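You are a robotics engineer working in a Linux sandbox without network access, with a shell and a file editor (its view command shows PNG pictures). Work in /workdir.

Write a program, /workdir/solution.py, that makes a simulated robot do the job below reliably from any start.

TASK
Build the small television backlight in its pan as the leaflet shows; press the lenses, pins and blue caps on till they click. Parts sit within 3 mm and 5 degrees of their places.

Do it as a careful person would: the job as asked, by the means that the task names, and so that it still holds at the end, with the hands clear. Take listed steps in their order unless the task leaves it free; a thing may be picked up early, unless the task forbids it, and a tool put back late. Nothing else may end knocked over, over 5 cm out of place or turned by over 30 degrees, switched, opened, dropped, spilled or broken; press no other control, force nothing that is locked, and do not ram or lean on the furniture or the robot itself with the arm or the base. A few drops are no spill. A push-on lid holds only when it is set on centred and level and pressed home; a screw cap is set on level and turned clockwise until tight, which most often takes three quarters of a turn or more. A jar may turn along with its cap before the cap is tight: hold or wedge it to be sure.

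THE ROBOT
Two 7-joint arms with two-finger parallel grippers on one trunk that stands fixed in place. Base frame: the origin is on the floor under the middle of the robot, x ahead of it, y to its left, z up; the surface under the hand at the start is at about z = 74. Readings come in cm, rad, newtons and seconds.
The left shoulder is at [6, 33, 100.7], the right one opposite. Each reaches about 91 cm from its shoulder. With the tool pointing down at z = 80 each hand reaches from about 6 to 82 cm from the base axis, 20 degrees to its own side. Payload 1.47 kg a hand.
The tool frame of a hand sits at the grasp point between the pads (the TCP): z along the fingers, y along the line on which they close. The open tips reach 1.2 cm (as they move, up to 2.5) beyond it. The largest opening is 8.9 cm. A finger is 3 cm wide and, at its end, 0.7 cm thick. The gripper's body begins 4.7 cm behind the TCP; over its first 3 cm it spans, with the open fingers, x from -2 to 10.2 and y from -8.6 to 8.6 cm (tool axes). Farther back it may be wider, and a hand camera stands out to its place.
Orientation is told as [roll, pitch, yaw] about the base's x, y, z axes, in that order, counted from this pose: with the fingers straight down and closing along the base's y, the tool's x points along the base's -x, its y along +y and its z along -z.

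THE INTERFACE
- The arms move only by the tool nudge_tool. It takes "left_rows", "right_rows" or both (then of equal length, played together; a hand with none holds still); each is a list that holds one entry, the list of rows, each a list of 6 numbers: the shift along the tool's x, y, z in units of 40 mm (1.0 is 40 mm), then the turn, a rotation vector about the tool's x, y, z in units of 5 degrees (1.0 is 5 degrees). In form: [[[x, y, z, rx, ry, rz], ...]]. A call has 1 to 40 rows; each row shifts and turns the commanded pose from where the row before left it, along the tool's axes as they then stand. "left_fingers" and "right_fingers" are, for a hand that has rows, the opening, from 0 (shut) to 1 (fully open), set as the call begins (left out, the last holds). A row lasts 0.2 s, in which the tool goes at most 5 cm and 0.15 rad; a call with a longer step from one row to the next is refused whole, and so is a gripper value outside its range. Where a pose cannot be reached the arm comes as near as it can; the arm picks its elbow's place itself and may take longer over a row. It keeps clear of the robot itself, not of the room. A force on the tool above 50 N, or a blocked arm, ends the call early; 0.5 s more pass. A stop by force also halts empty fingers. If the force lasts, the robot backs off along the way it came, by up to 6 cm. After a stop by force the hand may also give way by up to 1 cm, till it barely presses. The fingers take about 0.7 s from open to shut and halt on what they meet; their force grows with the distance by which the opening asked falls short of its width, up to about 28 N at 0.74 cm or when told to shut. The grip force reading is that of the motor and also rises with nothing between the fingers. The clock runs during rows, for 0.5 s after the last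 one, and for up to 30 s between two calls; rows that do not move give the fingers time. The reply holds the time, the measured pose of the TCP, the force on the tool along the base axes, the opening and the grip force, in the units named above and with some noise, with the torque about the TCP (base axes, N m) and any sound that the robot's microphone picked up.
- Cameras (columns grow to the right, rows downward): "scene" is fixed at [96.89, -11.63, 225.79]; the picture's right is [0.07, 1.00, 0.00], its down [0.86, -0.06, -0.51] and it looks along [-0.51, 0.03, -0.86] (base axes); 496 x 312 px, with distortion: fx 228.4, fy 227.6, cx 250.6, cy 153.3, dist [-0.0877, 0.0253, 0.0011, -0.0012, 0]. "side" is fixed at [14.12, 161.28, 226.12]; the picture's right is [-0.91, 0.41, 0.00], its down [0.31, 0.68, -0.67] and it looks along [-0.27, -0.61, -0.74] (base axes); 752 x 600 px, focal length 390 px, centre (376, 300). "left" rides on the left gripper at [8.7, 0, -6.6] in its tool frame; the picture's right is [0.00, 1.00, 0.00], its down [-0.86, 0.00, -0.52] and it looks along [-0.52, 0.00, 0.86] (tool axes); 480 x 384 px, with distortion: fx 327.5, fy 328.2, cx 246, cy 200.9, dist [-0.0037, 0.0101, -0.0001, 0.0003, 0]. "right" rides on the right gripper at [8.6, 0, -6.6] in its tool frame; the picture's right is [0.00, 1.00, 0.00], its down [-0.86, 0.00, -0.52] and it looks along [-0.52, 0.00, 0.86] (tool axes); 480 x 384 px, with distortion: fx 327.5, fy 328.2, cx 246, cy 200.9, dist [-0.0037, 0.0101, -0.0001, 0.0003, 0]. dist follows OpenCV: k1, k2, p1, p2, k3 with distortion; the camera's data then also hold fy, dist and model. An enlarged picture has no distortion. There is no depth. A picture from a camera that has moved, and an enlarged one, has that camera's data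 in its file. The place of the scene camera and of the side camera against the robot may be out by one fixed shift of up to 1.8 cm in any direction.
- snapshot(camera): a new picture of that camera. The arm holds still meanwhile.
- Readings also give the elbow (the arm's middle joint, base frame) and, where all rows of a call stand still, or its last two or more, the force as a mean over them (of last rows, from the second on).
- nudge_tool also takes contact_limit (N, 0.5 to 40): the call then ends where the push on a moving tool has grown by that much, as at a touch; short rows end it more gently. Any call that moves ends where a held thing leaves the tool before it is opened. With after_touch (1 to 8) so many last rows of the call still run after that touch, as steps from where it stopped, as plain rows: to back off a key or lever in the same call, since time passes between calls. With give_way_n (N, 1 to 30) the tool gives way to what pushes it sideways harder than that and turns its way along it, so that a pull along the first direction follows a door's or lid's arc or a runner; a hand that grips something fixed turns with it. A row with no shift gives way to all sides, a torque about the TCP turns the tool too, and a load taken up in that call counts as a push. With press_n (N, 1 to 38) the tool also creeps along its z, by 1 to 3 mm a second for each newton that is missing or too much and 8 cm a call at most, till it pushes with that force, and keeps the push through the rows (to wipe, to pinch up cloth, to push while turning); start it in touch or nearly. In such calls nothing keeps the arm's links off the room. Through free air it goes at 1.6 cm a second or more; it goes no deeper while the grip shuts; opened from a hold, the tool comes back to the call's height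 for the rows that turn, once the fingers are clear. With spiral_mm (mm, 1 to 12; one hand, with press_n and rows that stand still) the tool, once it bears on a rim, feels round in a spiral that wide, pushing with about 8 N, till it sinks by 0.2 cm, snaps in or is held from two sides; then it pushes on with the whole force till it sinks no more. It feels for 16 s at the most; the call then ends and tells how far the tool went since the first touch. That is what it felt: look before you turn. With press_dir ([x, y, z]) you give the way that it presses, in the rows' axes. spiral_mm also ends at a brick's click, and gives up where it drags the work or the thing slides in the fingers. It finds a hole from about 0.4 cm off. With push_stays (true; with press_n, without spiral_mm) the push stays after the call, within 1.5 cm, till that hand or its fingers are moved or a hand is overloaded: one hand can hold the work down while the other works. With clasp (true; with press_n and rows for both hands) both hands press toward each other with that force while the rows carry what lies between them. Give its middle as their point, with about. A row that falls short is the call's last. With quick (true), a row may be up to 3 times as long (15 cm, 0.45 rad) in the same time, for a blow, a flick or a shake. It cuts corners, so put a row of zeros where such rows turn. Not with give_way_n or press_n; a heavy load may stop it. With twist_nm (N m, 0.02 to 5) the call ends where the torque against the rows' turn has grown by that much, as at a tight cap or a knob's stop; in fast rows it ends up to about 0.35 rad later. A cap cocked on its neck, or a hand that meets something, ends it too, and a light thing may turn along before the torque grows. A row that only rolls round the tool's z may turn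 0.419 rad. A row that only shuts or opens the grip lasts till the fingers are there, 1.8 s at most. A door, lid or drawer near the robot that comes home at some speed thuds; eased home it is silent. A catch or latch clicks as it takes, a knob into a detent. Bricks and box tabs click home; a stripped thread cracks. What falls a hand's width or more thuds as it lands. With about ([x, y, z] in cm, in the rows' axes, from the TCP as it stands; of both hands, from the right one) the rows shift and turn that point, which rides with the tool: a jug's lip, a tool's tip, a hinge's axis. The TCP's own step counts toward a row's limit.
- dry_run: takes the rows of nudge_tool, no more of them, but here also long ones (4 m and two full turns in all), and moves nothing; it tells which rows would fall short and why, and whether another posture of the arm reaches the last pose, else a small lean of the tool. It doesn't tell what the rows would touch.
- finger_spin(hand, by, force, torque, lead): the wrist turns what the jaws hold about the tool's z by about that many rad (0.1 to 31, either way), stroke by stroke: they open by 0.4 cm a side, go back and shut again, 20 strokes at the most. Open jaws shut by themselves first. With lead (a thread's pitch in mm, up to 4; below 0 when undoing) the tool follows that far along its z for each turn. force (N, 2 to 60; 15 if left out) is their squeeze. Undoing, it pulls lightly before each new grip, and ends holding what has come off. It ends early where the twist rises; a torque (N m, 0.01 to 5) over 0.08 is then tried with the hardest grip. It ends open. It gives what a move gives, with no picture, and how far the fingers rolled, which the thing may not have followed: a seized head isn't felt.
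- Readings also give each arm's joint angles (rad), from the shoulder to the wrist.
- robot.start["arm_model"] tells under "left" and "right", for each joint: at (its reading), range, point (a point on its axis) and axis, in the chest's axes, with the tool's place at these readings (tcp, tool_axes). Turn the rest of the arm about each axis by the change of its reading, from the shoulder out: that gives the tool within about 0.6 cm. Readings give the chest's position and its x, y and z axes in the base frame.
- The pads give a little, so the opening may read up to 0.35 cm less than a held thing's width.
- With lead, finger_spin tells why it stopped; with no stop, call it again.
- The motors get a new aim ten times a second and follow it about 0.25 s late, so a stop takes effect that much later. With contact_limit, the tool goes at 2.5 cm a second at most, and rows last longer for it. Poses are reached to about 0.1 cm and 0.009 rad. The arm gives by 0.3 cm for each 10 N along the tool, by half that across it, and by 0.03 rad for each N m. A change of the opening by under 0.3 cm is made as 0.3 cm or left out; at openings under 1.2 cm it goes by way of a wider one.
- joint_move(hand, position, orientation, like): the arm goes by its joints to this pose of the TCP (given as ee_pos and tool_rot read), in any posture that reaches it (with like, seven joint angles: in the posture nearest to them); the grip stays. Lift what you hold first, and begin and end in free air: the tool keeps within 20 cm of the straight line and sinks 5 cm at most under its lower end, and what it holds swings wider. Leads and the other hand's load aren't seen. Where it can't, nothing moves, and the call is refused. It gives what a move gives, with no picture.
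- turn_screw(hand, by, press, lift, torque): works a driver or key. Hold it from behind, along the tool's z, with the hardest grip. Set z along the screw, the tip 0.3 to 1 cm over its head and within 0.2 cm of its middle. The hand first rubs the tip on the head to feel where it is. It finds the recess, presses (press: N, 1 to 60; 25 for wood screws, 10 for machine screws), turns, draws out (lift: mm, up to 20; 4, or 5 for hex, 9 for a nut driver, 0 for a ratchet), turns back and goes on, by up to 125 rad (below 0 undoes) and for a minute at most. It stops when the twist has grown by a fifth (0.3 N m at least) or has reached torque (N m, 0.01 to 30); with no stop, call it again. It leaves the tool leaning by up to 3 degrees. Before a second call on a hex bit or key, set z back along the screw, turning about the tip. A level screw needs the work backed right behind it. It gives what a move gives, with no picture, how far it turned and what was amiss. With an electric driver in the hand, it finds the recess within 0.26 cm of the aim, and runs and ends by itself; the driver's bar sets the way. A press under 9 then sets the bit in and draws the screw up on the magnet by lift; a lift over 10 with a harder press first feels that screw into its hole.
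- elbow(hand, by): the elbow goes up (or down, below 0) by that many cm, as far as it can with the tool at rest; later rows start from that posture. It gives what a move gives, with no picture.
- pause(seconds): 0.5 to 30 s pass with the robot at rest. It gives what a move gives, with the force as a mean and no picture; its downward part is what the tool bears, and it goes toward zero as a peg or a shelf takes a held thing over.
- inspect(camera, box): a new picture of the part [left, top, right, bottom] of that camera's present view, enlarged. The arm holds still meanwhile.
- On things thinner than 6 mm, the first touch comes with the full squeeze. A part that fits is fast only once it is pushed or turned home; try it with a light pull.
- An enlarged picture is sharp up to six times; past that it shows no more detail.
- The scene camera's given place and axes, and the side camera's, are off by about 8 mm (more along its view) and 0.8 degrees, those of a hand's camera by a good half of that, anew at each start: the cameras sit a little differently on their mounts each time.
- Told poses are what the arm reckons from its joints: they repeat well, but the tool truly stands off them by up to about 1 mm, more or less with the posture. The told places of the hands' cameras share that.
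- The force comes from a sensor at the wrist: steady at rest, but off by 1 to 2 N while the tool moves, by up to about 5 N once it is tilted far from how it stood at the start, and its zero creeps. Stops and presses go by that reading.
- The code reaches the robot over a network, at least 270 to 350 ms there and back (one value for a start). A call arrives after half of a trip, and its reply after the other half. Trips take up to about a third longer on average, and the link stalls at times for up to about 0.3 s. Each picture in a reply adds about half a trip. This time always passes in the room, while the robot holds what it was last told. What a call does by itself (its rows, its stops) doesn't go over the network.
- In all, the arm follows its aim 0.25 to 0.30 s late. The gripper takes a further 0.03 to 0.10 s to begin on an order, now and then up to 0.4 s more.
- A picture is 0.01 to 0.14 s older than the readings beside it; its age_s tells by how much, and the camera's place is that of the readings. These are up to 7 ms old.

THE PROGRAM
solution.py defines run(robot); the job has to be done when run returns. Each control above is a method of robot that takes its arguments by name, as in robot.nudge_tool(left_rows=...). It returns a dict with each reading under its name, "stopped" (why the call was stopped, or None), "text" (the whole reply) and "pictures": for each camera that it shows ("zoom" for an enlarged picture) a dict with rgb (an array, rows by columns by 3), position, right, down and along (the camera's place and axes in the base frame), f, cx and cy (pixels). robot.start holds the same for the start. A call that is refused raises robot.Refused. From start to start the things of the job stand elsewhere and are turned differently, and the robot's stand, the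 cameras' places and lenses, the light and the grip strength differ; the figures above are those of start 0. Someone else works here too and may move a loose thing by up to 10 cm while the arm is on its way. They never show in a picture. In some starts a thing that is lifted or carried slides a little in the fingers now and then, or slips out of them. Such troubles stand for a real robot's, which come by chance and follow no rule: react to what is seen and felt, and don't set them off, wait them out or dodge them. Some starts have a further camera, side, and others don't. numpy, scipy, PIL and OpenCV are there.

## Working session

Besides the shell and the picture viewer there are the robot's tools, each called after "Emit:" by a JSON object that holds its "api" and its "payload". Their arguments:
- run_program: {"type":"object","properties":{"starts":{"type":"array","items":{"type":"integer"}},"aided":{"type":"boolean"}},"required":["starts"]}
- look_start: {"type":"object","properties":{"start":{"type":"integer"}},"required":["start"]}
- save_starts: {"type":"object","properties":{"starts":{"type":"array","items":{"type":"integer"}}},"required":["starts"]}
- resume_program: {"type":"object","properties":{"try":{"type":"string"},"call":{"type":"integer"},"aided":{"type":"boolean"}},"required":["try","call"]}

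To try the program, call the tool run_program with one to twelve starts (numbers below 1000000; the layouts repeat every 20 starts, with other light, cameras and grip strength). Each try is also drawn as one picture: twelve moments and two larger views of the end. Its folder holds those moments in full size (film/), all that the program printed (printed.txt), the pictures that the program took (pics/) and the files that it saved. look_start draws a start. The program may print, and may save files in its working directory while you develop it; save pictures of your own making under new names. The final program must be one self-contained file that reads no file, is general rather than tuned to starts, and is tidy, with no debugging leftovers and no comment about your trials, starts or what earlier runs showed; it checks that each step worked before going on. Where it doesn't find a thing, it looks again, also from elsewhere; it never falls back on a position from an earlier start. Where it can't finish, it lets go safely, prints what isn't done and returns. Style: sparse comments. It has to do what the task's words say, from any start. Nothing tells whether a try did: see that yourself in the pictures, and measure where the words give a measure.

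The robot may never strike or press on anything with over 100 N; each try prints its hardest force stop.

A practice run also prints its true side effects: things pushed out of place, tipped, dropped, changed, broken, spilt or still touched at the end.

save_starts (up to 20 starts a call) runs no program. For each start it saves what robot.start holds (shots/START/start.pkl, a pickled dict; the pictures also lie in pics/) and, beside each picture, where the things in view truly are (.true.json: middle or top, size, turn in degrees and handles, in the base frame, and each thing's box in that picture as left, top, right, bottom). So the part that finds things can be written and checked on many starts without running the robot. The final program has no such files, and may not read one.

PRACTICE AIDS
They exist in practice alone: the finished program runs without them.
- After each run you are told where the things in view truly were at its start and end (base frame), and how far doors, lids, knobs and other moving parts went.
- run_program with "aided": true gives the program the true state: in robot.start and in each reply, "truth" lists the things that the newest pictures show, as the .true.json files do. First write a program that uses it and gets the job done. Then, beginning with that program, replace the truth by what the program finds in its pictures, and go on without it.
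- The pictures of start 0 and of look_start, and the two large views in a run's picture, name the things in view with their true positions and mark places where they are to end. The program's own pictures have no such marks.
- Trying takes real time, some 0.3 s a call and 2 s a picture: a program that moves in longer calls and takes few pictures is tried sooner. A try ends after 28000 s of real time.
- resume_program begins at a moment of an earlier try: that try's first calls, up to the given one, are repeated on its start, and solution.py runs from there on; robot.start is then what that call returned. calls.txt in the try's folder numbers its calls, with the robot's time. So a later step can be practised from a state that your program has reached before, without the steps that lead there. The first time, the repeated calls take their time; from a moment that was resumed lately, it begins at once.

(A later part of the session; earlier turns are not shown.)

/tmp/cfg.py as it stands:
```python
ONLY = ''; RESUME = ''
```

```bash
cd /workdir && ls && wc -l src/*.py && cat mk.sh build.sh && cat short.sh show.sh && ls runs | tail -15
```

```text
alltruth.txt
build.sh
dev
mk.sh
mont.py
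out
pics
probe_base.py
runs
short.sh
shots
show.sh
solution.py
src
start0
  113 src/10_geometry.py
   60 src/20_view.py
  170 src/22_edges.py
  111 src/24_parts.py
   56 src/25_heights.py
  251 src/26_survey.py
  110 src/28_bench.py
  259 src/30_hand.py
  291 src/34_grasps.py
  119 src/40_moves.py
  131 src/42_measure.py
  310 src/44_job.py
 1981 total
#!/bin/bash
# mk.sh "only kinds" [resume state file] ["lens=2,pin=1,p=.4" injected drops] : dev build
cd /workdir; echo "ONLY = '$1'; RESUME = '$2'; DROPS.update(dict($3))" > /tmp/cfg.py; ./build.sh dev/p_dev.py /tmp/cfg.py ${@:4}
#!/bin/bash
# build.sh [extra files]: concatenates src/*.py (or only those below 40 when extras are given) into solution.py
cd /workdir
python3 - "$@" <<'PY'
import sys,glob
fs=sorted(glob.glob('src/*.py'))
out='\n\n\n'.join(open(f).read().strip('\n') for f in fs+sys.argv[1:])+'\n'
compile(out,'solution.py','exec'); open('solution.py','w').write(out); print(len(out.split('\n')),'lines')
PY
#!/bin/bash
W=${W:-150} ./show.sh $1 | grep -v -E '^ *(aim|sway|down|pan |seat |press|level)|hold firm|^ *$|heard: snap|^#[0-9]* pan|untangle' | sed -e 's/array(//g; s/np.float64//g; s/## checkpoint/##/'
#!/bin/bash
# show.sh run : compact printed text
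grep -v -E '^(left|right|chest)[_ ]' /workdir/runs/$1*/printed.txt | grep -v -E '^ *\(nudge_tool [0-9]*: \["[a-z]* joints allow[^"]*"(, .stops so far[^]]*)?\]\)' | sed -e 's/"[a-z]* joints allow[^"]*",\? *//' -e 's/ *(pic \([0-9]*\) call [0-9]*)/#\1/' | tr '\n' '~' | sed -e 's/\(#[0-9]*\)~/\1 /g' | tr '~' '\n' | sed -e 's/  */ /g' -e 's/\(\.[0-9][0-9]\)[0-9]*/\1/g' -e 's/\b0\././g' | cut -c1-${W:-200}
019_start52
019_start55
019_start57
020_start25
020_start32
020_start35
020_start37
021_start60
021_start61
021_start62
021_start63
021_start64
021_start65
021_start66
021_start67
```

```bash
cd /workdir && cat src/10_geometry.py src/20_view.py src/22_edges.py src/24_parts.py
```

```text
"""Builds the small television backlight: strips, lenses, reflector, pins, diffuser, frame, caps."""
import copy
import functools
import itertools

import cv2
import numpy as np
from scipy.optimize import least_squares
from scipy.spatial.transform import Rotation

UP = np.array([0.0, 0.0, 1.0])
EX, EY = np.array([1.0, 0.0, 0.0]), np.array([0.0, 1.0, 0.0])


def vec(*a):
    return np.array(a, float)


def unit(v):
    return v / (np.linalg.norm(v, axis=-1, keepdims=True) + 1e-12)


def norm(v):
    return float(np.linalg.norm(v))


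def turn(rotvec):
    return cv2.Rodrigues(np.asarray(rotvec, float))[0]


def rotvec_of(rot):
    return Rotation.from_matrix(rot).as_rotvec()


def rot_x(deg):
    return turn(EX * np.radians(deg))


def rot_y(deg):
    return turn(EY * np.radians(deg))


def rot_z(deg):
    return turn(UP * np.radians(deg))


def wrap(deg, period=360.0):
    return (deg + period / 2) % period - period / 2


def heading(v):
    return float(np.degrees(np.arctan2(v[1], v[0])))


def angle(a, b):
    return float(np.degrees(np.arccos(np.clip(unit(a) @ unit(b), -1, 1))))


def flat(v):
    return vec(v[0], v[1], 0.0)


def aim(az, tilt=0.0, roll=0.0):
    """Tool axes with the camera side facing azimuth az; a positive tilt raises that side."""
    return rot_z(az) @ np.diag([1.0, -1.0, -1.0]) @ rot_y(tilt) @ rot_x(roll)


def upright(axis):
    """The smallest rotation that takes z to axis."""
    k = np.cross(UP, axis)
    if norm(k) < 1e-6:
        return np.eye(3) if axis[2] > 0 else rot_x(180)
    return turn(unit(k) * np.radians(angle(UP, axis)))


class Pose:
    def __init__(self, p=(0, 0, 0), rot=None):
        self.p = np.array(p, float)
        self.R = np.eye(3) if rot is None else np.array(rot, float)

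    def __call__(self, points):
        return np.asarray(points, float) @ self.R.T + self.p

    def __matmul__(self, other):
        return Pose(self(other.p), self.R @ other.R)

    def inv(self):
        return Pose(-self.R.T @ self.p, self.R.T)

    def shifted(self, d):
        return Pose(self.p + d, self.R)

    def stepped(self, x):
        return Pose(self.p + x[:3], turn(x[3:6]) @ self.R)

    @property
    def yaw(self):
        return heading(self.R[:, 0])

    @property
    def axis(self):
        return self.R[:, 2]


def lying(x, y, z, yaw=0.0):
    return Pose((x, y, z), rot_z(yaw))


def box_points(low, high, step):
    """Points on the faces of a box."""
    axes = [np.linspace(a, b, max(2, int(np.ceil((b - a) / step)) + 1)) for a, b in zip(low, high)]
    grid = np.stack(np.meshgrid(*axes, indexing="ij"), -1).reshape(-1, 3)
    return grid[np.any(np.isclose(grid, low) | np.isclose(grid, high), axis=1)]
class View:
    """A picture with its camera; pose maps camera axes (right, down, along) to the base frame."""

    def __init__(self, pic, fix=None):
        self.rgb = np.ascontiguousarray(pic["rgb"][..., :3])
        self.f = vec(pic["f"], pic.get("fy") or pic["f"])
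        self.c = vec(pic["cx"], pic["cy"]) - 0.5
        dist = pic.get("dist")
        self.dist = np.zeros(5) if dist is None else np.array(dist, float)
        axes = np.array([pic["right"], pic["down"], pic["along"]], float).T
        self.told = Pose(pic["position"], Rotation.from_matrix(axes).as_matrix())
        self.pose = self.told if fix is None else self.told @ fix
        self.size = vec(self.rgb.shape[1], self.rgb.shape[0])
        self.hidden = np.zeros(self.rgb.shape[:2], np.uint8)
        self.blurs = {}

    def pixels(self, q):
        xy = q[..., :2] / np.maximum(q[..., 2:], 1e-3)
        if self.dist.any():
            k1, k2, p1, p2, _ = self.dist
            x, y = xy[..., 0], xy[..., 1]
            r2 = np.minimum(x * x + y * y, 2.0)
            radial = 1 + k1 * r2 + k2 * r2 * r2
            xy = np.stack([x * radial + 2 * p1 * x * y + p2 * (r2 + 2 * x * x),
                           y * radial + p1 * (r2 + 2 * y * y) + 2 * p2 * x * y], -1)
        return xy * self.f + self.c

    def project(self, points):
        return self.pixels((np.asarray(points, float) - self.pose.p) @ self.pose.R)

    def rays(self, uv):
        uv = np.asarray(uv, float)
        q = np.concatenate([(uv - self.c) / self.f, np.ones(uv.shape[:-1] + (1,))], -1)
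        for _ in range(3 if self.dist.any() else 0):
            q[..., :2] += (uv - self.pixels(q)) / self.f
        return unit(q @ self.pose.R.T)

    def at_height(self, uv, z):
        d = self.rays(uv)
        return self.pose.p + d * ((z - self.pose.p[2]) / np.minimum(d[..., 2:], -1e-3))

    def holds(self, uv, margin=0.0):
        inside = np.all((uv >= margin) & (uv <= self.size - 1 - margin), axis=-1)
        k = np.clip(np.round(uv), 0, self.size - 1).astype(int)
        return inside & (self.hidden[k[..., 1], k[..., 0]] == 0)

    def cover(self, points):
        """Leaves out what lies behind the hull of these points."""
        uv = np.round(np.clip(self.project(points), -9e3, 9e3)).astype(np.int32)
        cv2.fillConvexPoly(self.hidden, cv2.convexHull(uv), 1)

    def sample(self, uv, blur=0.0):
        blur = round(blur, 1)
        if blur not in self.blurs:
            image = self.rgb.astype(np.float32)
            self.blurs[blur] = cv2.GaussianBlur(image, (0, 0), blur) if blur else image
        uv = np.clip(uv, -5, 2000).astype(np.float32)
        grid = uv.reshape(len(uv), -1, 2)
        out = cv2.remap(self.blurs[blur], grid, None, cv2.INTER_LINEAR, borderMode=cv2.BORDER_REPLICATE)
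        return out.reshape(uv.shape[:-1] + (3,))
# An edge sample is a row: point, tangent, side (1 where brighter on the left, seen from above;
# -1 where darker; 0 where either) and the way it has to face to be seen.
def line(a, b, side=1, facing=(0, 0, 0), step=0.3):
    a, b = np.array(a, float), np.array(b, float)
    n = max(2, int(round(norm(b - a) / step)))
    points = a + (b - a) * ((np.arange(n) + 0.5) / n)[:, None]
    return np.hstack([points, np.tile(np.r_[unit(b - a), side, facing], (n, 1))])


def loop(corners, z, side=1, step=0.3):
    pairs = zip(corners, list(corners[1:]) + [corners[0]])
    return np.vstack([line((*a, z), (*b, z), side, step=step) for a, b in pairs])


def oblong(a, b, x=0.0, y=0.0):
    return [(x - a, y - b), (x + a, y - b), (x + a, y + b), (x - a, y + b)]


def ring(x, y, z, r, side=1, n=16):
    a = np.arange(n) * 2 * np.pi / n
    c, s, o = np.cos(a), np.sin(a), np.zeros(n)
    return np.c_[x + r * c, y + r * s, o + z, -s, c, o, o + side, o, o, o]


class Shape:
    def __init__(self, *parts):
        self.rows = np.vstack(parts)

    def edges(self, eye):
        return self.rows[np.sum((eye - self.rows[:, :3]) * self.rows[:, 7:], axis=1) >= 0]


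class Trace:
    """The contrast across each edge sample of a shape as seen in one view."""

    def __init__(self, view, rel, shape, reach):
        rows = shape.edges(rel.inv().p)
        q = rel(rows[:, :3])
        uv = view.pixels(q)
        keep = view.holds(uv, 2) & (q[:, 2] > 2)
        self.view, self.total = view, len(rows)
        self.rows, self.uv, q = rows[keep], uv[keep], q[keep]
        self.count = len(self.rows)
        if not self.count:
            return
        along = unit(view.pixels(q + 0.01 * self.rows[:, 3:6] @ rel.R.T) - self.uv)
        self.normal = np.c_[along[:, 1], -along[:, 0]]
        self.scale = view.f[0] / np.median(q[:, 2])
        self.step = max(0.5, reach * self.scale / 16)
        half = int(max(reach * self.scale, 2.0) / self.step) + 2
        self.offsets = np.arange(-half + 1, half) * self.step
        blur = max(0.7, 0.8 * self.step, view.f[0] / 1300)
        across = np.arange(-half, half + 1)[None, :, None] * self.step * self.normal[:, None]
        profile = sum(view.sample(self.uv[:, None] + across + k * blur * along[:, None], blur)
                      for k in (-1.5, 0, 1.5)) / 3
        slope = (profile[:, 2:] - profile[:, :-2]) * (1.25 * np.hypot(blur, 0.7) / self.step)
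        side = self.rows[:, 6:7]
        self.contrast = np.where(side == 0, np.sqrt(np.mean(slope ** 2, axis=2)),
                                 np.maximum(side * (slope @ vec(0.5, 0.35, 0.15)), 0))
        g = np.pad(self.contrast, ((0, 0), (1, 1)), constant_values=1e3)
        before, here, after = g[:, :-2], g[:, 1:-1], g[:, 2:]
        peak = (here > before) & (here >= after)
        bend = np.where(peak, before - 2 * here + after, -1.0)
        self.at = self.offsets + peak * self.step * 0.5 * (before - after) / bend
        self.strength = peak * here ** 2 / (here ** 2 + 12.0 ** 2) * (here / (here.max(1, keepdims=True) + 1e-6)) ** 0.3

    def shift(self, rel):
        return np.sum((self.view.pixels(rel(self.rows[:, :3])) - self.uv) * self.normal, axis=1)

    def nearest(self, shift, width):
        miss = self.at - shift[:, None]
        pull = self.strength * np.exp(-0.5 * (miss / width) ** 2)
        k = np.arange(self.count), pull.argmax(1)
        return miss[k], pull[k]

    def votes(self, shifts, width):
        near = np.exp(-0.5 * ((self.offsets[:, None] - self.offsets) / width) ** 2)
        field = (self.strength[:, :, None] * near).max(1)
        k = np.round((shifts - self.offsets[0]) / self.step).astype(int)
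        inside = (k >= 0) & (k < len(self.offsets))
        return np.sum(inside * field[np.arange(self.count)[:, None], np.clip(k, 0, len(self.offsets) - 1)], axis=0)


def align(scene, spread, reaches, tries=0):
    """Finds the x that lays the shapes of scene(x), a list of (view, shape-to-camera pose, shape), on their edges."""
    spread = np.array(spread, float)
    free = np.flatnonzero(spread)
    x, cover = np.zeros(len(spread)), np.diag(spread[free] ** 2)
    rng = np.random.default_rng(0)
    for level, reach in enumerate(reaches):
        traces = [Trace(view, rel, shape, reach) for view, rel, shape in scene(x)]
        used = [k for k, t in enumerate(traces) if t.count]
        if not used:
            return x, traces, spread
        nudged = [scene(x + 1e-3 * spread[j] * np.eye(len(x))[j]) for j in free]
        slopes = {k: np.stack([traces[k].shift(s[k][1]) for s in nudged], 1) / (1e-3 * spread[free]) for k in used}
        step, widths = np.zeros(len(free)), (0.5, 0.35, 0.25, 0.25)
        prior = 1 / spread[free] ** 2
        if tries and level < max(1, len(reaches) - 1):
            moves = np.vstack([slopes[k] / (0.6 * reach * traces[k].scale) for k in used])
            scatter = np.linalg.cholesky(np.linalg.inv(moves.T @ moves * len(free) / len(moves) + np.diag(prior)))
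            best = step[:, None]
            for shrink in (1.0, 0.5, 0.25):
                trials = np.hstack([best, np.repeat(best, tries // best.shape[1], 1)])
                trials[:, best.shape[1]:] += shrink * scatter @ rng.normal(size=trials[:, best.shape[1]:].shape)
                votes = sum(traces[k].votes(slopes[k] @ trials, max(1.0, (0.07 + 0.1 * shrink) * reach * traces[k].scale))
                            for k in used)
                best = trials[:, np.argsort(-votes * np.exp(-0.01 * prior @ (x[free, None] + trials) ** 2))[:6]]
            step, widths = best[:, 0], (0.2, 0.15, 0.12)
        for width in widths:
            info = np.diag(prior)
            pull = -info @ (x[free] + step)
            for k in used:
                t, slope = traces[k], slopes[k]
                miss, weight = t.nearest(slope @ step, max(0.8, width * reach * t.scale))
                weight = weight / max(0.7, 0.02 * t.scale, 0.1 * reach * t.scale) ** 2
                info += slope.T @ (slope * weight[:, None])
                pull += slope.T @ (weight * miss)
            cover = np.linalg.inv(info)
            step = step + cover @ pull
        x[free] += step
    error = np.zeros(len(x))
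    error[free] = np.sqrt(np.diag(cover))
    return x, [Trace(view, rel, shape, 0.12) for view, rel, shape in scene(x)], error


def support(traces):
    """The share of the edge samples in view that lie on an edge, and the share that is in view."""
    hits = sum(t.nearest(np.zeros(t.count), max(0.9, 0.035 * t.scale))[1].sum() for t in traces if t.count)
    count = sum(t.count for t in traces)
    return hits / max(count, 1), max([t.count / max(t.total, 1) for t in traces], default=0.0)


def fit(views, shape, pose, spread, reaches=(0.5, 0.2, 0.1), tries=600, axes=Pose()):
    """The pose, told in these axes, near the given one that suits the views; spread is its leeway in cm and degrees."""
    spread = np.r_[spread[:3], np.radians(spread[3:])]
    eyes = [v.pose.inv() @ axes for v in views]
    x, traces, error = align(lambda x: [(v, e @ pose.stepped(x), shape) for v, e in zip(views, eyes)],
                             spread, reaches, tries)
    found = pose.stepped(x)
    found.score, found.seen = support(traces)
    found.error = np.r_[error[:3], np.degrees(error[3:])]
    return found


class Revolved:
    """A round part; its profile lists (radius, height) from the bottom up. Of a plain one only the outline counts."""

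    def __init__(self, profile, plain):
        self.r, self.z = np.array(profile, float).T
        self.steps = np.arange(-2.19 if plain else 0.03, 2.2, 0.06)
        self.rows = np.vstack([ring(0, 0, z, r, 0, max(10, int(56 * r))) for r, z in profile])

    def inside(self, points):
        z = points[..., 2]
        limit = np.interp(z, self.z + 1e-4 * np.arange(len(self.z)), self.r) - 0.012
        return (np.hypot(points[..., 0], points[..., 1]) < limit) & (z > self.z[0] + 0.01) & (z < self.z[-1] - 0.01)

    def edges(self, eye):
        rows = [self.rows]
        for r0, r1, z0, z1 in zip(self.r, self.r[1:], self.z, self.z[1:]):
            if z1 - z0 < 0.14:
                continue
            c = (r0 + (r1 - r0) / (z1 - z0) * (eye[2] - z0)) / (np.hypot(eye[0], eye[1]) + 1e-6)
            for a in np.arctan2(eye[1], eye[0]) + np.arccos(c) * vec(-1, 1) if abs(c) < 1 else ():
                out = vec(np.cos(a), np.sin(a), 0)
                rows.append(line(r0 * out + z0 * UP, r1 * out + z1 * UP, 0, step=0.1))
        rows = np.vstack(rows)
        ahead = rows[:, None, :3] + unit(eye - rows[:, :3])[:, None] * self.steps[:, None]
        return rows[~self.inside(ahead).any(1)]
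FLOOR, BED, SOCKET, RIM, POST_TOP = 0.3, 0.55, 0.8, 2.7, 4.7
BEDS = (-6.4, 0.0, 6.4)
LEDS = [(u, v) for u in BEDS for v in (-2.7, 2.7)]
PEGS = [(u, v) for u in BEDS for v in (-4.5, 4.5)]
SOCKETS = [(-3.2, 0.0), (3.2, 0.0)]
POSTS = [(u, v) for u in (-10.6, 10.6) for v in (-6.6, 6.6)]
STANDS = [(u, v) for u in (-10.0, -6.0, -2.0) for v in (-2.5, 2.5)]


def slab(a, b, z, x=0.0, y=0.0):
    """Points that cover a level oblong."""
    u, v = np.meshgrid(np.linspace(-a, a, int(a / 0.035) + 2), np.linspace(-b, b, int(b / 0.035) + 2))
    return np.c_[u.ravel() + x, v.ravel() + y, np.zeros(u.size) + z]


@functools.lru_cache(None)
def disc(r, z, x=0.0, y=0.0):
    points = slab(r, r, z)
    return points[np.hypot(points[:, 0], points[:, 1]) <= r] + (x, y, 0)


def border(a, b, width, z):
    points = slab(a, b, z)
    return points[(np.abs(points[:, 0]) >= a - width) | (np.abs(points[:, 1]) >= b - width)]


def spun(profile):
    heights = np.arange(profile[0][1], profile[-1][1] + 0.01, 0.06)
    radii = np.interp(heights, [z + 1e-4 * k for k, (_, z) in enumerate(profile)], [r for r, _ in profile])
    return np.vstack([disc(r + 0.02, z) for r, z in zip(radii, heights)])


def walls(corners, low, high):
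    """The outline that upright walls show; what they bound lies to the left of the way round the corners."""
    rows = []
    for a, b in zip(corners, corners[1:] + corners[:1]):
        out = unit(np.cross(vec(*b, 0) - vec(*a, 0), UP))
        rows += [line((*a, high), (*b, high), 0, -out), line((*a, low), (*b, low), 0, out)]
    return np.vstack(rows)


class Kind:
    """A kind of thing: its edges, points that cover it, and the height at which it is searched for."""

    def __init__(self, name, shape, solid, level=0.0, period=180):
        self.name, self.shape, self.solid, self.level, self.period = name, shape, np.vstack(solid), level, period
        self.hull = box_points(self.solid.min(0) * vec(1, 1, 0) + min(0, self.solid[:, 2].min()) * UP, self.solid.max(0), 99)
        self.middle = self.hull.mean(0)
        self.round = isinstance(shape, Revolved)
        rows = shape.rows[:, :3]
        self.underside = rows if self.round else np.vstack([rows, self.solid[::max(7, len(self.solid) // 300)]]) * vec(1, 1, 0)


def round_kind(name, profile, plain=False):
    return Kind(name, Revolved(profile, plain), [spun(profile)], profile[-1][1] / 2)


def reflector_solid():
    points = slab(9.87, 5.87, 0)
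    inside = np.minimum(9.87 - np.abs(points[:, 0]), 5.87 - np.abs(points[:, 1]))
    points[:, 2] = np.clip(2.0 - 2.05 * inside, 0.1, 1.78)
    return points


def diffuser_outline():
    half = [(-10.3, -7.12), (10.3, -7.12), (10.3, -6.3), (11.12, -6.3), (11.12, -1.22), (13.32, -1.22),
            (13.32, 1.22), (11.12, 1.22), (11.12, 6.3), (10.3, 6.3)]
    return half + [(-x, -y) for x, y in half]


RIM_EDGES = np.vstack([loop(oblong(11.27, 7.27), RIM - 0.01), loop(oblong(10.01, 6.01), RIM - 0.01, -1)])
BED_EDGES = np.vstack([loop(oblong(0.51, 5.0, u), BED - 0.01) for u in BEDS]
                      + [ring(u, v, SOCKET, 0.21, -1, 8) for u, v in SOCKETS])
PAN = Kind("pan", Shape(RIM_EDGES, BED_EDGES),
           [slab(10, 6, FLOOR), border(11.3, 7.3, 1.3, RIM)] + [slab(0.5, 5.0, BED, u) for u in BEDS]
           + [disc(0.6, SOCKET, *p) for p in SOCKETS] + [disc(0.18, 1.1, *p) for p in PEGS]
           + [disc(0.27, POST_TOP, *p) for p in POSTS], RIM)
STRIP = Kind("strip", Shape(loop(oblong(5.096, 0.896), 0.16, step=0.25),
                            *[ring(u, 0, 0.16, 0.23, -1, 8) for u in (-4.5, 4.5)],
                            *[ring(u, 0, 0.17, 0.21, 0, 8) for u in (-1.2, 1.2)],
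                            *[ring(u, 0, 0.2, 0.245, 0, 8) for u in (-2.7, 2.7)]),
             [slab(5.1, 0.9, 0.16), disc(0.25, 0.3, -2.7), disc(0.25, 0.3, 2.7)], 0.8)
REFLECTOR = Kind("reflector", Shape(loop(oblong(9.87, 5.87), 1.77),
                                    *[ring(u, v, 0.11, 1.01, 0, 20) for u, v in LEDS],
                                    *[ring(u, v, 0.11, 0.35, -1, 8) for u, v in PEGS],
                                    *[ring(u, v, 0.11, 0.31, -1, 8) for u, v in SOCKETS]),
                 [reflector_solid()], 1.77)
DIFFUSER = Kind("diffuser", Shape(loop(diffuser_outline(), 0.15, step=0.25)),
                [slab(11.1, 6.3, 0.2), slab(10.3, 7.1, 0.2), slab(13.3, 1.2, 0.2)], 2.15)
BLOCK = Kind("block under the diffuser", DIFFUSER.shape, [slab(9.5, 5.5, 0.0)])
FRAME = Kind("frame", Shape(walls(oblong(11.4, 7.4), 0.01, 0.88), walls(oblong(9.8, 5.8)[::-1], 0.01, 0.88),
                            *[ring(u, v, 0.88, 0.3, -1, 10) for u, v in POSTS]), [border(11.4, 7.4, 1.6, 0.9)], 0.87)
BOARD = Kind("peg board", Shape(loop(oblong(12.46, 4.97), 0.78), *[ring(2.0, v, 1.1, 0.65, -1, 12) for v in (-2.5, 2.5)],
                                *[ring(u, v, 0.96, 0.2, -1, 5) for u in (6.0, 10.0) for v in (-2.5, 2.5)]),
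             [slab(12.5, 5, 0.8)] + [disc(0.65, 1.4, *p) for p in STANDS + [(2.0, -2.5), (2.0, 2.5)]]
             + [disc(0.2, 1.5, u, v) for u in (6.0, 10.0) for v in (-2.5, 2.5)], 0.8, 360)
REST = Kind("strip rest", Shape(loop(oblong(7.96, 4.96), 0.72), *[loop(oblong(7.46, 0.36, 0, v), 1.52) for v in (-4.0, 4.0)]),
            [slab(8, 5, 0.8)] + [slab(7.5, 0.37, 1.6, 0, v) for v in (-4.0, 4.0)], 0.8)
LENS = round_kind("lens", [(0.88, 0.0), (0.88, 0.6), (0.72, 0.79)], plain=True)
CAP = round_kind("cap", [(0.65, 0.0), (0.65, 1.08), (0.54, 1.19)], plain=True)
PIN_PROFILE = [(0.096, -0.48), (0.2, -0.33), (0.2, 0.0), (0.7, 0.0), (0.7, 0.13), (0.42, 0.13), (0.42, 1.07),
               (0.39, 1.07), (0.07, 1.72)]
PIN, PIN_HEAD, PIN_FOOT = [round_kind("pin", part) for part in (PIN_PROFILE, PIN_PROFILE[3:], PIN_PROFILE[:5])]
STRIP_ON_ANY_GROUND = Shape(STRIP.shape.rows * vec(1, 1, 1, 1, 1, 1, 0, 1, 1, 1))


def exposed(kind, rot):
    """What shows of a part: an upright pin hangs in a gap by its flange."""
    if kind is PIN and abs(rot[2, 2]) > 0.97:
        return PIN_HEAD if rot[2, 2] > 0 else PIN_FOOT
    return kind
```

```bash
cd /workdir && cat src/25_heights.py src/26_survey.py src/28_bench.py
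```

```text
AREA = (vec(30.0, -82.0), vec(100.0, 56.0))
CELL = 0.1


def grid(step, z):
    x, y = np.meshgrid(*[a + step * np.arange(round((b - a) / step)) for a, b in zip(*AREA)], indexing="ij")
    return np.stack([x, y, np.full_like(x, z)], -1)


def cells(points):
    last = np.round((AREA[1] - AREA[0]) / CELL) - 1
    k = np.clip(np.round((np.asarray(points)[..., :2] - AREA[0]) / CELL), 0, last).astype(int)
    return k[..., 0], k[..., 1]


def swell(field, radius):
    return cv2.dilate(field, cv2.getStructuringElement(cv2.MORPH_ELLIPSE, (2 * int(round(radius / CELL)) + 1,) * 2))


class Thing:
    def __init__(self, kind, pose):
        self.kind, self.pose = kind, pose
        self.seat = None
        self.views, self.missed, self.tries = [], [], 0
        self.measured = self.cramped = False

    @property
    def middle(self):
        return self.pose(self.kind.middle)


class Heights:
    """How high things stand over each spot of the bench."""

    def __init__(self, ground, things):
        self.z = ground.copy()
        for thing in things:
            points = thing.pose(thing.kind.solid)
            tops = np.maximum(points[:, 2], ground[cells(points)] + 0.08)
            np.maximum.at(self.z, cells(points), tops.astype(np.float32))
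        self.close, self.wide = swell(self.z, 0.1), swell(self.z, 0.7)

    def at(self, points):
        return self.z[cells(points)]

    def gap(self, points, wide=False):
        return float(np.min(points[:, 2] - (self.wide if wide else self.close)[cells(points)]))

    def shade(self, view, table):
        """The pixels of a view that show something standing on the bench."""
        h, w = view.rgb.shape[:2]
        rays = view.rays(np.stack(np.meshgrid(np.arange(0.5, w, 2), np.arange(0.5, h, 2)), -1))
        mask = np.zeros(rays.shape[:2], bool)
        for z in table + vec(0.04, 0.7, 1.2, 1.7, 2.15, 2.65, 3.7, 4.6):
            mask |= self.close[cells(view.pose.p + rays * (z - view.pose.p[2]) / np.minimum(rays[..., 2:], -1e-3))] >= z
        return cv2.resize(cv2.dilate(mask.astype(np.uint8), np.ones((2, 2), np.uint8)), (w, h)) > 0
def plan_views(views, step, z, blur=0.0):
    """Each view laid flat at height z: its colours, where it has any, and where it looks the most steeply."""
    points = grid(step, z)
    layers, slants = [], []
    for view in views:
        uv = view.project(points)
        valid = view.holds(uv, 1) & ((points - view.pose.p) @ view.pose.axis > 5)
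        valid = cv2.erode(valid.astype(np.uint8), np.ones((5, 5), np.uint8)) > 0
        layers.append((view.sample(uv, blur), valid))
        slants.append(np.where(valid, np.linalg.norm((points - view.pose.p)[..., :2], axis=-1), 1e3))
    steepest = np.argmin(slants, axis=0)
    return [(image, valid, valid & (steepest == k)) for k, (image, valid) in enumerate(layers)]


def peaks(score, radius, count, floor):
    score = score.astype(np.float32)
    top = (score >= cv2.dilate(score, np.ones((2 * radius + 1,) * 2, np.uint8))) & (score > floor)
    return sorted(map(tuple, np.argwhere(top)), key=lambda k: -score[k])[:count]


def outlines(views, kind, table, count, step=0.2):
    """Places and turns at which the kind's outline shows best."""
    z = table + kind.level
    slope = np.zeros(grid(step, z).shape[:2] + (2,), np.float32)
    for image, _, mine in plan_views(views, step, z, 0.8):
        grey = image @ np.float32([0.5, 0.35, 0.15])
        slope[mine] = np.stack([cv2.Sobel(grey, cv2.CV_32F, *d, scale=0.25) for d in ((0, 1), (1, 0))], -1)[mine]
    slope /= np.sqrt(np.sum(slope ** 2, -1, keepdims=True) + 8.0 ** 2)
    ways = [np.maximum(slope @ np.float32([np.cos(a), np.sin(a)]), 0) ** 4 for a in np.arange(24) * np.pi / 12]
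    ways += [np.maximum(ways[k], ways[(k + 12) % 24]) for k in range(24)]
    pad, (nx, ny) = int(16 / step), slope.shape[:2]
    ways = [np.pad(cv2.blur(cv2.dilate(w, np.ones((3, 3), np.uint8)), (3, 3)), pad) for w in ways]
    rows = kind.shape.edges(1e3 * UP)
    rows = rows[::max(1, len(rows) // 90)]
    best, turns = np.zeros((nx, ny), np.float32), np.zeros((nx, ny))
    for yaw in np.arange(0, kind.period, 3.0):
        cells = np.round(rows[:, :3] @ rot_z(yaw).T / step).astype(int) + pad
        bins = np.round((np.degrees(np.arctan2(rows[:, 4], rows[:, 3])) + yaw + np.where(rows[:, 6] < 0, -90, 90)) / 15)
        score = np.zeros((nx, ny), np.float32)
        for (i, j, _), k in zip(cells, bins.astype(int) % 24 + 24 * (rows[:, 6] == 0)):
            score += ways[k][i:i + nx, j:j + ny]
        turns[score > best] = yaw
        best = np.maximum(best, score)
    return [lying(*(AREA[0] + step * np.array(k)), table, turns[k]) for k in peaks(best / len(rows), 4, count, 0.2)]


def showing(views, kind, pose, count=4):
    """The views that show the most of a thing, the nearest first."""
    corners = pose(np.vstack([kind.hull, kind.middle]))
    shares = [np.mean(v.holds(v.project(corners))) for v in views]
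    order = sorted(range(len(views)), key=lambda k: norm(views[k].pose.p - pose.p) - 20 * shares[k])
    return [views[k] for k in order if shares[k] > 0.3][:count]


def find_large(views, kind, table, taken=()):
    """The best fit of a large kind, away from the places that others have taken."""
    found = []
    for guess in [g for g in outlines(views, kind, table, 16) if all(norm(flat(g.p - p)) > 6 for p in taken)][:6]:
        for base in (2.0, 0.0) if kind is DIFFUSER else (0.0,):
            near = showing(views, kind, guess.shifted(base * UP))
            if near:
                p = near[0].at_height(near[0].project(guess.p + kind.level * UP), table + kind.level - (kind is DIFFUSER) * (2 - base))
                found.append(fit(near, kind.shape, Pose(flat(p) + (table + base) * UP, guess.R),
                                 (0.5, 0.5, 0.1, 0.4, 0.4, 2.5), (0.9, 0.35, 0.15)))
    return sorted([pose for pose in found if pose.score > 0.5 and pose.seen > 0.4], key=lambda pose: -pose.score)[:1]


YELLOW, BLUE, WHITE = vec(0.5, 0.5, -1.0), vec(-1.0, 0.0, 1.0), vec(0.55, 0.0, 0.45)


def spots(view, hue, radius, z, floor, spare=0, skip=None):
    """Pixels that stand out in this hue against a ring round them, of which so many twelfths may be alike."""
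    scale = view.f[0] / norm(view.at_height(view.c, z) - view.pose.p)
    shrink = min(1.0, 10.0 / (radius * scale))
    image = cv2.resize(view.rgb, None, fx=shrink, fy=shrink, interpolation=cv2.INTER_AREA)
    r = radius * scale * shrink
    field = cv2.GaussianBlur(np.log(image.astype(np.float32) + 10) @ np.float32(hue), (0, 0), 0.12 * r)
    pad, (h, w) = int(r) + 1, field.shape
    if skip is not None and not skip.all():
        skip = cv2.resize(skip.astype(np.uint8), (w, h)) > 0
        field[skip] = np.median(field[~skip])
    wide = np.pad(field, pad, mode="edge")
    offsets = [np.round(pad + r * vec(np.cos(a), np.sin(a))).astype(int) for a in np.arange(12) * np.pi / 6]
    excess = field - np.sort([wide[i:i + h, j:j + w] for i, j in offsets], axis=0)[-1 - spare]
    score = cv2.GaussianBlur(np.maximum(excess, 0), (0, 0), 0.15 * r)
    found = [((vec(j, i) + 0.5) / shrink - 0.5, float(score[i, j])) for i, j in peaks(score, int(0.4 * r), 60, floor)]
    return [(uv, strength) for uv, strength in found if view.holds(uv, 2)]


def tint(views, points, hue):
    """The mean hue at each of the points, over the views that show it."""
    total, count = 0, 0
    for view in views:
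        uv = view.project(points)
        total = total + np.log(view.sample(uv[None], 0.5)[0] + 10) @ hue * view.holds(uv)
        count = count + view.holds(uv)
    return np.where(count > 0, total / np.maximum(count, 1), np.nan)


def lit(views, pose):
    """How many of a strip's two LEDs stand out in yellow."""
    yellow = tint(views, pose([(u + d, 0, 0.25) for u in (-2.7, 2.7) for d in (0, -0.7, 0.7)]), YELLOW).reshape(2, 3)
    return int(np.sum(yellow[:, 0] - np.fmax(yellow[:, 1], yellow[:, 2]) > 0.2))


def led_pairs(views, table):
    guesses = []
    for view in views:
        leds = [(view.at_height(uv, table + 1.0), s) for uv, s in spots(view, YELLOW, 0.55, table + 1.0, 0.15, 1)]
        for k, (a, first) in enumerate(leds):
            for b, second in leds[:k]:
                if 4.2 < norm(b - a) < 6.2:
                    guess = Pose((a + b) / 2, rot_z(heading(b - a)))
                    guess.score, guess.view = min(first, second), view
                    guesses.append(guess)
    return distinct(guesses, 0.6, 8)


def find_strips(views, table):
    guesses = led_pairs(views, table)
    for guess in outlines(views, STRIP, table, 12):
        guess = guess.shifted(STRIP.level * UP)
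        guesses += [guess] if showing(views, STRIP, guess) else []
    found = []
    for guess in guesses:
        near = showing(views, STRIP, guess, 3) or [guess.view]
        source, fits = getattr(guess, "view", near[0]), []
        for z in (0.0, 0.7, 1.5):
            p = source.at_height(source.project(guess.p), table + z + 0.2) - 0.2 * UP
            pose = fit(near, STRIP.shape, Pose(p, guess.R), (0.3, 0.3, 0.4, 10, 10, 3), (0.7, 0.35, 0.2, 0.12))
            pose.lit = lit(near, pose)
            if pose.lit and pose.p[2] > table - 0.4 and pose.score > 0.7 - 0.2 * pose.lit:
                pose.score += 0.3 * (pose.lit - 2)
                fits.append(pose)
        found += fits
    sure = distinct([pose for pose in found if pose.lit == 2], 1.0, 15)
    return distinct(sure + [p for p in found if all(norm(flat(p.p - q.p)) > 2.2 for q in sure)], 1.0, 15)


def find_covered_strips(views, table, heights):
    """Strips of which only a part shows between other things."""
    open_views = [copy.copy(view) for view in views]
    for view in open_views:
        view.hidden = view.hidden | heights.shade(view, table)
    found = []
    for guess in outlines(views, STRIP, table, 60):
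        near = showing(open_views, STRIP, guess, 3)
        if near and np.mean(heights.at(guess(STRIP.solid)) > table + 0.05) < 0.75:
            pose = fit(near, STRIP.shape, guess, (0.5, 0.5, 0.05, 1, 1, 3), (0.9, 0.35, 0.15))
            middle, sides = [tint(near, pose([(u, v, 0.16) for u in np.arange(-5, 5, 0.3) for v in across]), WHITE)
                             for across in ((-0.55, 0.55), (-1.3, 1.3))]
            if pose.score > 0.55 and np.sum(middle - sides > 0.25) > max(12, 0.8 * np.sum(np.isfinite(middle - sides))):
                found.append(pose)
    return distinct(found, 2.0)


def distinct(poses, apart, turned=180):
    kept = []
    for pose in sorted(poses, key=lambda p: -p.score):
        if all(norm(flat(pose.p - q.p)) > apart or abs(wrap(pose.yaw - q.yaw, 180)) > turned for q in kept):
            kept.append(pose)
    return kept


def bare_bench(views, table):
    """Where some view shows the bench's own colour, which has less red than anything that stands on it."""
    bare = np.zeros(grid(2 * CELL, table).shape[:2], bool)
    for image, valid, _ in plan_views(views, 2 * CELL, table, 1.0):
        red = np.log((image[..., 0] + 10) / (image[..., 1] + 10))
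        if valid.any():
            bare |= valid & (red < np.percentile(red[valid], 15) + 0.11) & (image[..., 1] > 35)
    return cv2.resize(bare.astype(np.uint8), None, fx=2, fy=2, interpolation=cv2.INTER_NEAREST)


def stances(kind):
    """Turns from which to start the fit of a round part."""
    leans = {PIN: (0, 40, 75, 106, 180), LENS: (0, 18, 90, 162, 180), CAP: (0, 90, 180)}[kind]
    return [rot_z(az) @ rot_y(lean) for lean in leans for az in (range(0, 360, 30) if lean % 180 else (0,))]


def resting(kind, rot, point, z):
    """The pose with the part's middle over the point and its lowest spot at height z."""
    r, h = exposed(kind, rot).shape.r, exposed(kind, rot).shape.z
    low = np.min(h * rot[2, 2] - r * np.sqrt(max(0.0, 1 - rot[2, 2] ** 2)))
    return Pose(vec(*(point - rot @ kind.middle)[:2], z - low), rot)


def silhouette(view, kind, pose):
    mask = np.zeros(view.rgb.shape[:2], np.uint8)
    rings = [view.project(pose(ring(0, 0, z, r)[:, :3])) for r, z in zip(kind.shape.r, kind.shape.z)]
    for a, b in zip(rings, rings[1:]):
        cv2.fillConvexPoly(mask, cv2.convexHull(np.round(np.clip(8 * np.vstack([a, b]), -3e4, 3e4)).astype(np.int32)), 1, shift=3)
    return mask


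def overlap(views, kind, pose):
    """How well the part's silhouette matches a patch of its own colour."""
    shares = []
    for view in views:
        inside = silhouette(view, exposed(kind, pose.R), pose)
        reach = int(0.4 * view.f[0] / norm(pose.p - view.pose.p)) + 1
        about = cv2.dilate(inside, np.ones((2 * reach + 1,) * 2, np.uint8)) > view.hidden
        inside, values = inside[about] > 0, np.log(view.rgb[about] + 10.0) @ (BLUE if kind is CAP else WHITE)
        if inside.sum() > 20 and (~inside).sum() > 20:
            own, other = np.percentile(values[inside], 60), np.median(values[~inside])
            patch = values > other + max(0.4 * (own - other), 0.08)
            shares.append(np.sum(patch & inside) / np.sum(patch | inside))
    return float(np.mean(shares)) if shares else 0.0


def fit_round(views, kind, point, base, known=None):
    """The best pose of a round part that the first view shows at this point, resting at about this height."""
    uv, fits = views[0].project(point), []
    for rot in stances(kind):
        shown = exposed(kind, rot)
        pose = resting(kind, rot, point, base)
        pose = resting(kind, rot, views[0].at_height(uv, pose(shown.middle)[2]), base)
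        lean = 0.5 if abs(rot[2, 2]) > 0.99 else 8.0
        fits.append(fit(views[:2], shown.shape, pose, (0.2, 0.2, 0.1, lean, lean, 10), (0.45, 0.2), 120))
    fits = sorted(fits, key=lambda f: -f.score)[:5] + ([] if known is None else [known])
    fits = [fit(views, exposed(kind, f.R).shape, f, (0.1, 0.1, 0.1, 3, 3, 5), (0.2, 0.1), 120) for f in fits]
    for pose in fits:
        pose.score = np.sqrt(pose.score * overlap(views, kind, pose))
    return max(fits, key=lambda f: f.score)


def round_guesses(views, kind, heights, table, shaded):
    """Spots that have a round kind's size and hue, the clearest first; shaded leaves out what is known."""
    guesses = []
    hue, radius = (BLUE, 1.15) if kind is CAP else (WHITE, 1.5)
    for view in views:
        skip = (view.hidden > 0) | (shaded and heights.shade(view, table))
        for uv, strength in spots(view, hue, radius, table + 0.6, 0.14, 3, skip):
            ray = view.at_height(np.tile(uv, (40, 1)), table + 0.6 + np.linspace(3.9, 0, 40)[:, None])
            hit = np.r_[ray[:-1, 2] - 0.6 <= heights.at(ray[:-1]), True]
            guess = Pose(ray[-1 if shaded else np.argmax(hit)])
            guess.score, guess.view = strength, view
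            guesses.append(guess)
    return distinct(guesses, 0.8)


def find_on_stands(views, board):
    """The lenses that sit on their stands on the peg board."""
    found = []
    for u, v in STANDS + [(2.0, -2.5), (2.0, 2.5)]:
        guess = Pose(board((u, v, 1.4)))
        near = showing(views, LENS, guess, 3)
        pose = fit(near, LENS.shape, guess, (0.2, 0.2, 0.05, 0, 0, 0), (0.35, 0.15)) if near else None
        if pose and overlap(near, LENS, pose) > 0.5:
            found.append(pose)
    return found
COUNTS = {PAN: 1, BOARD: 1, REST: 1, DIFFUSER: 1, FRAME: 1, REFLECTOR: 1, STRIP: 3, LENS: 6, PIN: 2, CAP: 4}


class Bench:
    """What is known of the work top and of the things on it."""

    def __init__(self, table):
        self.table = table
        self.things, self.doubtful = [], []
        self.bare, self.covered = np.zeros((2,) + grid(CELL, 0).shape[:2], np.uint8)
        self.level = np.full(self.bare.shape, table, np.float32)
        self.ground = self.level

    def all(self, kind):
        return [t for t in self.things if t.kind is kind]

    def loose(self, kind):
        return [t for t in self.all(kind) if t.seat is None]

    def missing(self, kind):
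        return COUNTS[kind] - len(self.all(kind))

    @property
    def pan(self):
        return self.all(PAN)[0]

    def move_pan(self, pose):
        self.pan.pose = pose
        for thing in self.things:
            if thing.seat is not None:
                thing.pose = pose @ thing.seat

    def heights(self, *without):
        return Heights(self.ground, [t for t in self.things if t not in without])

    @property
    def known(self):
        return self.bare | swell(self.covered, 1.2)

    @property
    def top(self):
        """Where there is bench to bear a thing."""
        return self.bare | (1 - swell(1 - swell(self.bare | self.covered, 1.0), 1.0)) & self.known

    def chart(self, views):
        """Takes whatever is neither bare bench nor a known thing, and lies behind the front edge, as an obstacle."""
        self.bare |= bare_bench(views, self.table)
        self.covered |= Heights(self.level, self.things).z > self.table
        known = self.known
        strange = (1 - known) & np.maximum.accumulate(known, axis=0)
        strange = swell(1 - swell(1 - strange, 1.3), 1.3)
        depth = cv2.distanceTransform(strange, cv2.DIST_L2, 3) * CELL
        self.ground = self.level + strange * np.minimum(1.5 + 2.5 * depth, 12.0)

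    def add(self, kind, poses):
        for pose in sorted(poses, key=lambda p: -p.score):
            thing = Thing(kind, pose)
            others = [t.middle for t in self.things if t.kind is kind or t.kind.round and kind.round]
            if kind is STRIP:
                others += [t.pose((u, 0, 0)) for t in self.all(kind) if t.seat is not None
                           and abs(wrap(t.pose.yaw - pose.yaw, 180)) < 10 for u in np.arange(-6.0, 6.1)]
            if self.missing(kind) > 0 and all(norm(flat(thing.middle - p)) > 0.9 for p in others):
                self.things.append(thing)
                if kind is DIFFUSER and pose.p[2] > self.table + 1 and not self.all(BLOCK):
                    self.things.append(Thing(BLOCK, pose))

    def forget(self, thing):
        """Gives up a thing that isn't at its place; what shows there counts for less from now on."""
        self.things.remove(thing)
        if not thing.measured:
            self.doubtful.append((thing.kind, thing.middle))

    def find(self, views, kind, thorough=False, about=None):
        """Adds the things of a kind that the views show; thorough also looks on and under other things."""
        if self.missing(kind) <= 0:
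            return
        if kind.round:
            if kind is LENS and self.all(BOARD):
                self.add(kind, find_on_stands(views, self.all(BOARD)[0].pose))
            found = self.find_round(views, kind, True, about) if self.missing(kind) > 0 else []
            if thorough and sum(pose.score > 0.68 for pose in found) < self.missing(kind):
                found += self.find_round(views, kind, False, about)
            self.add(kind, found)
        elif kind is STRIP:
            self.add(kind, find_strips(views, self.table))
            if self.missing(kind) > 0:
                self.add(kind, find_covered_strips(views, self.table, self.heights()))
        else:
            taken = [t.pose.p for t in self.things if COUNTS.get(t.kind) == 1 and not (thorough and t.kind is PAN)]
            self.add(kind, find_large(views, kind, self.table, [] if thorough else taken))

    def find_round(self, views, kind, shaded, about):
        heights, found = Heights(self.level, self.things), []
        placed = [t.middle for t in self.things if t.kind.round and (t.kind is kind or t.kind is not LENS or t.seat is None)]
        known, strange = self.known, self.ground > self.level
        guesses = []
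        for guess in round_guesses(views, kind, heights, self.table, shaded):
            round_it = cells(guess(ring(0, 0, 0, 1.6)[:, :3]))
            if known[round_it].mean() > 0.4 and strange[round_it].mean() < 0.2 and all(norm(flat(guess.p - p)) > 0.9 for p in placed):
                guesses.append(guess)
        apart = lambda pose: 0.0 if about is None else norm(flat(pose.p - about))
        for guess in sorted(guesses, key=lambda g: -g.score / (8 + apart(g)))[:10 if shaded else 24]:
            near = [guess.view] + [v for v in showing(views, kind, guess, 3) if v is not guess.view][:2]
            pose = fit_round(near, kind, guess.p, guess.p[2] - 0.6)
            pose.score -= 0.12 * sum(k is kind and norm(flat(pose.p - p)) < 1.5 for k, p in self.doubtful)
            pose.score -= 0.1 * (np.ptp(heights.at(pose(kind.middle) + disc(0.4, 0.0))) > 0.7)
            if pose.score > 0.5:
                pose.score -= 0.005 * apart(pose)
                found.append(pose)
        return found
```

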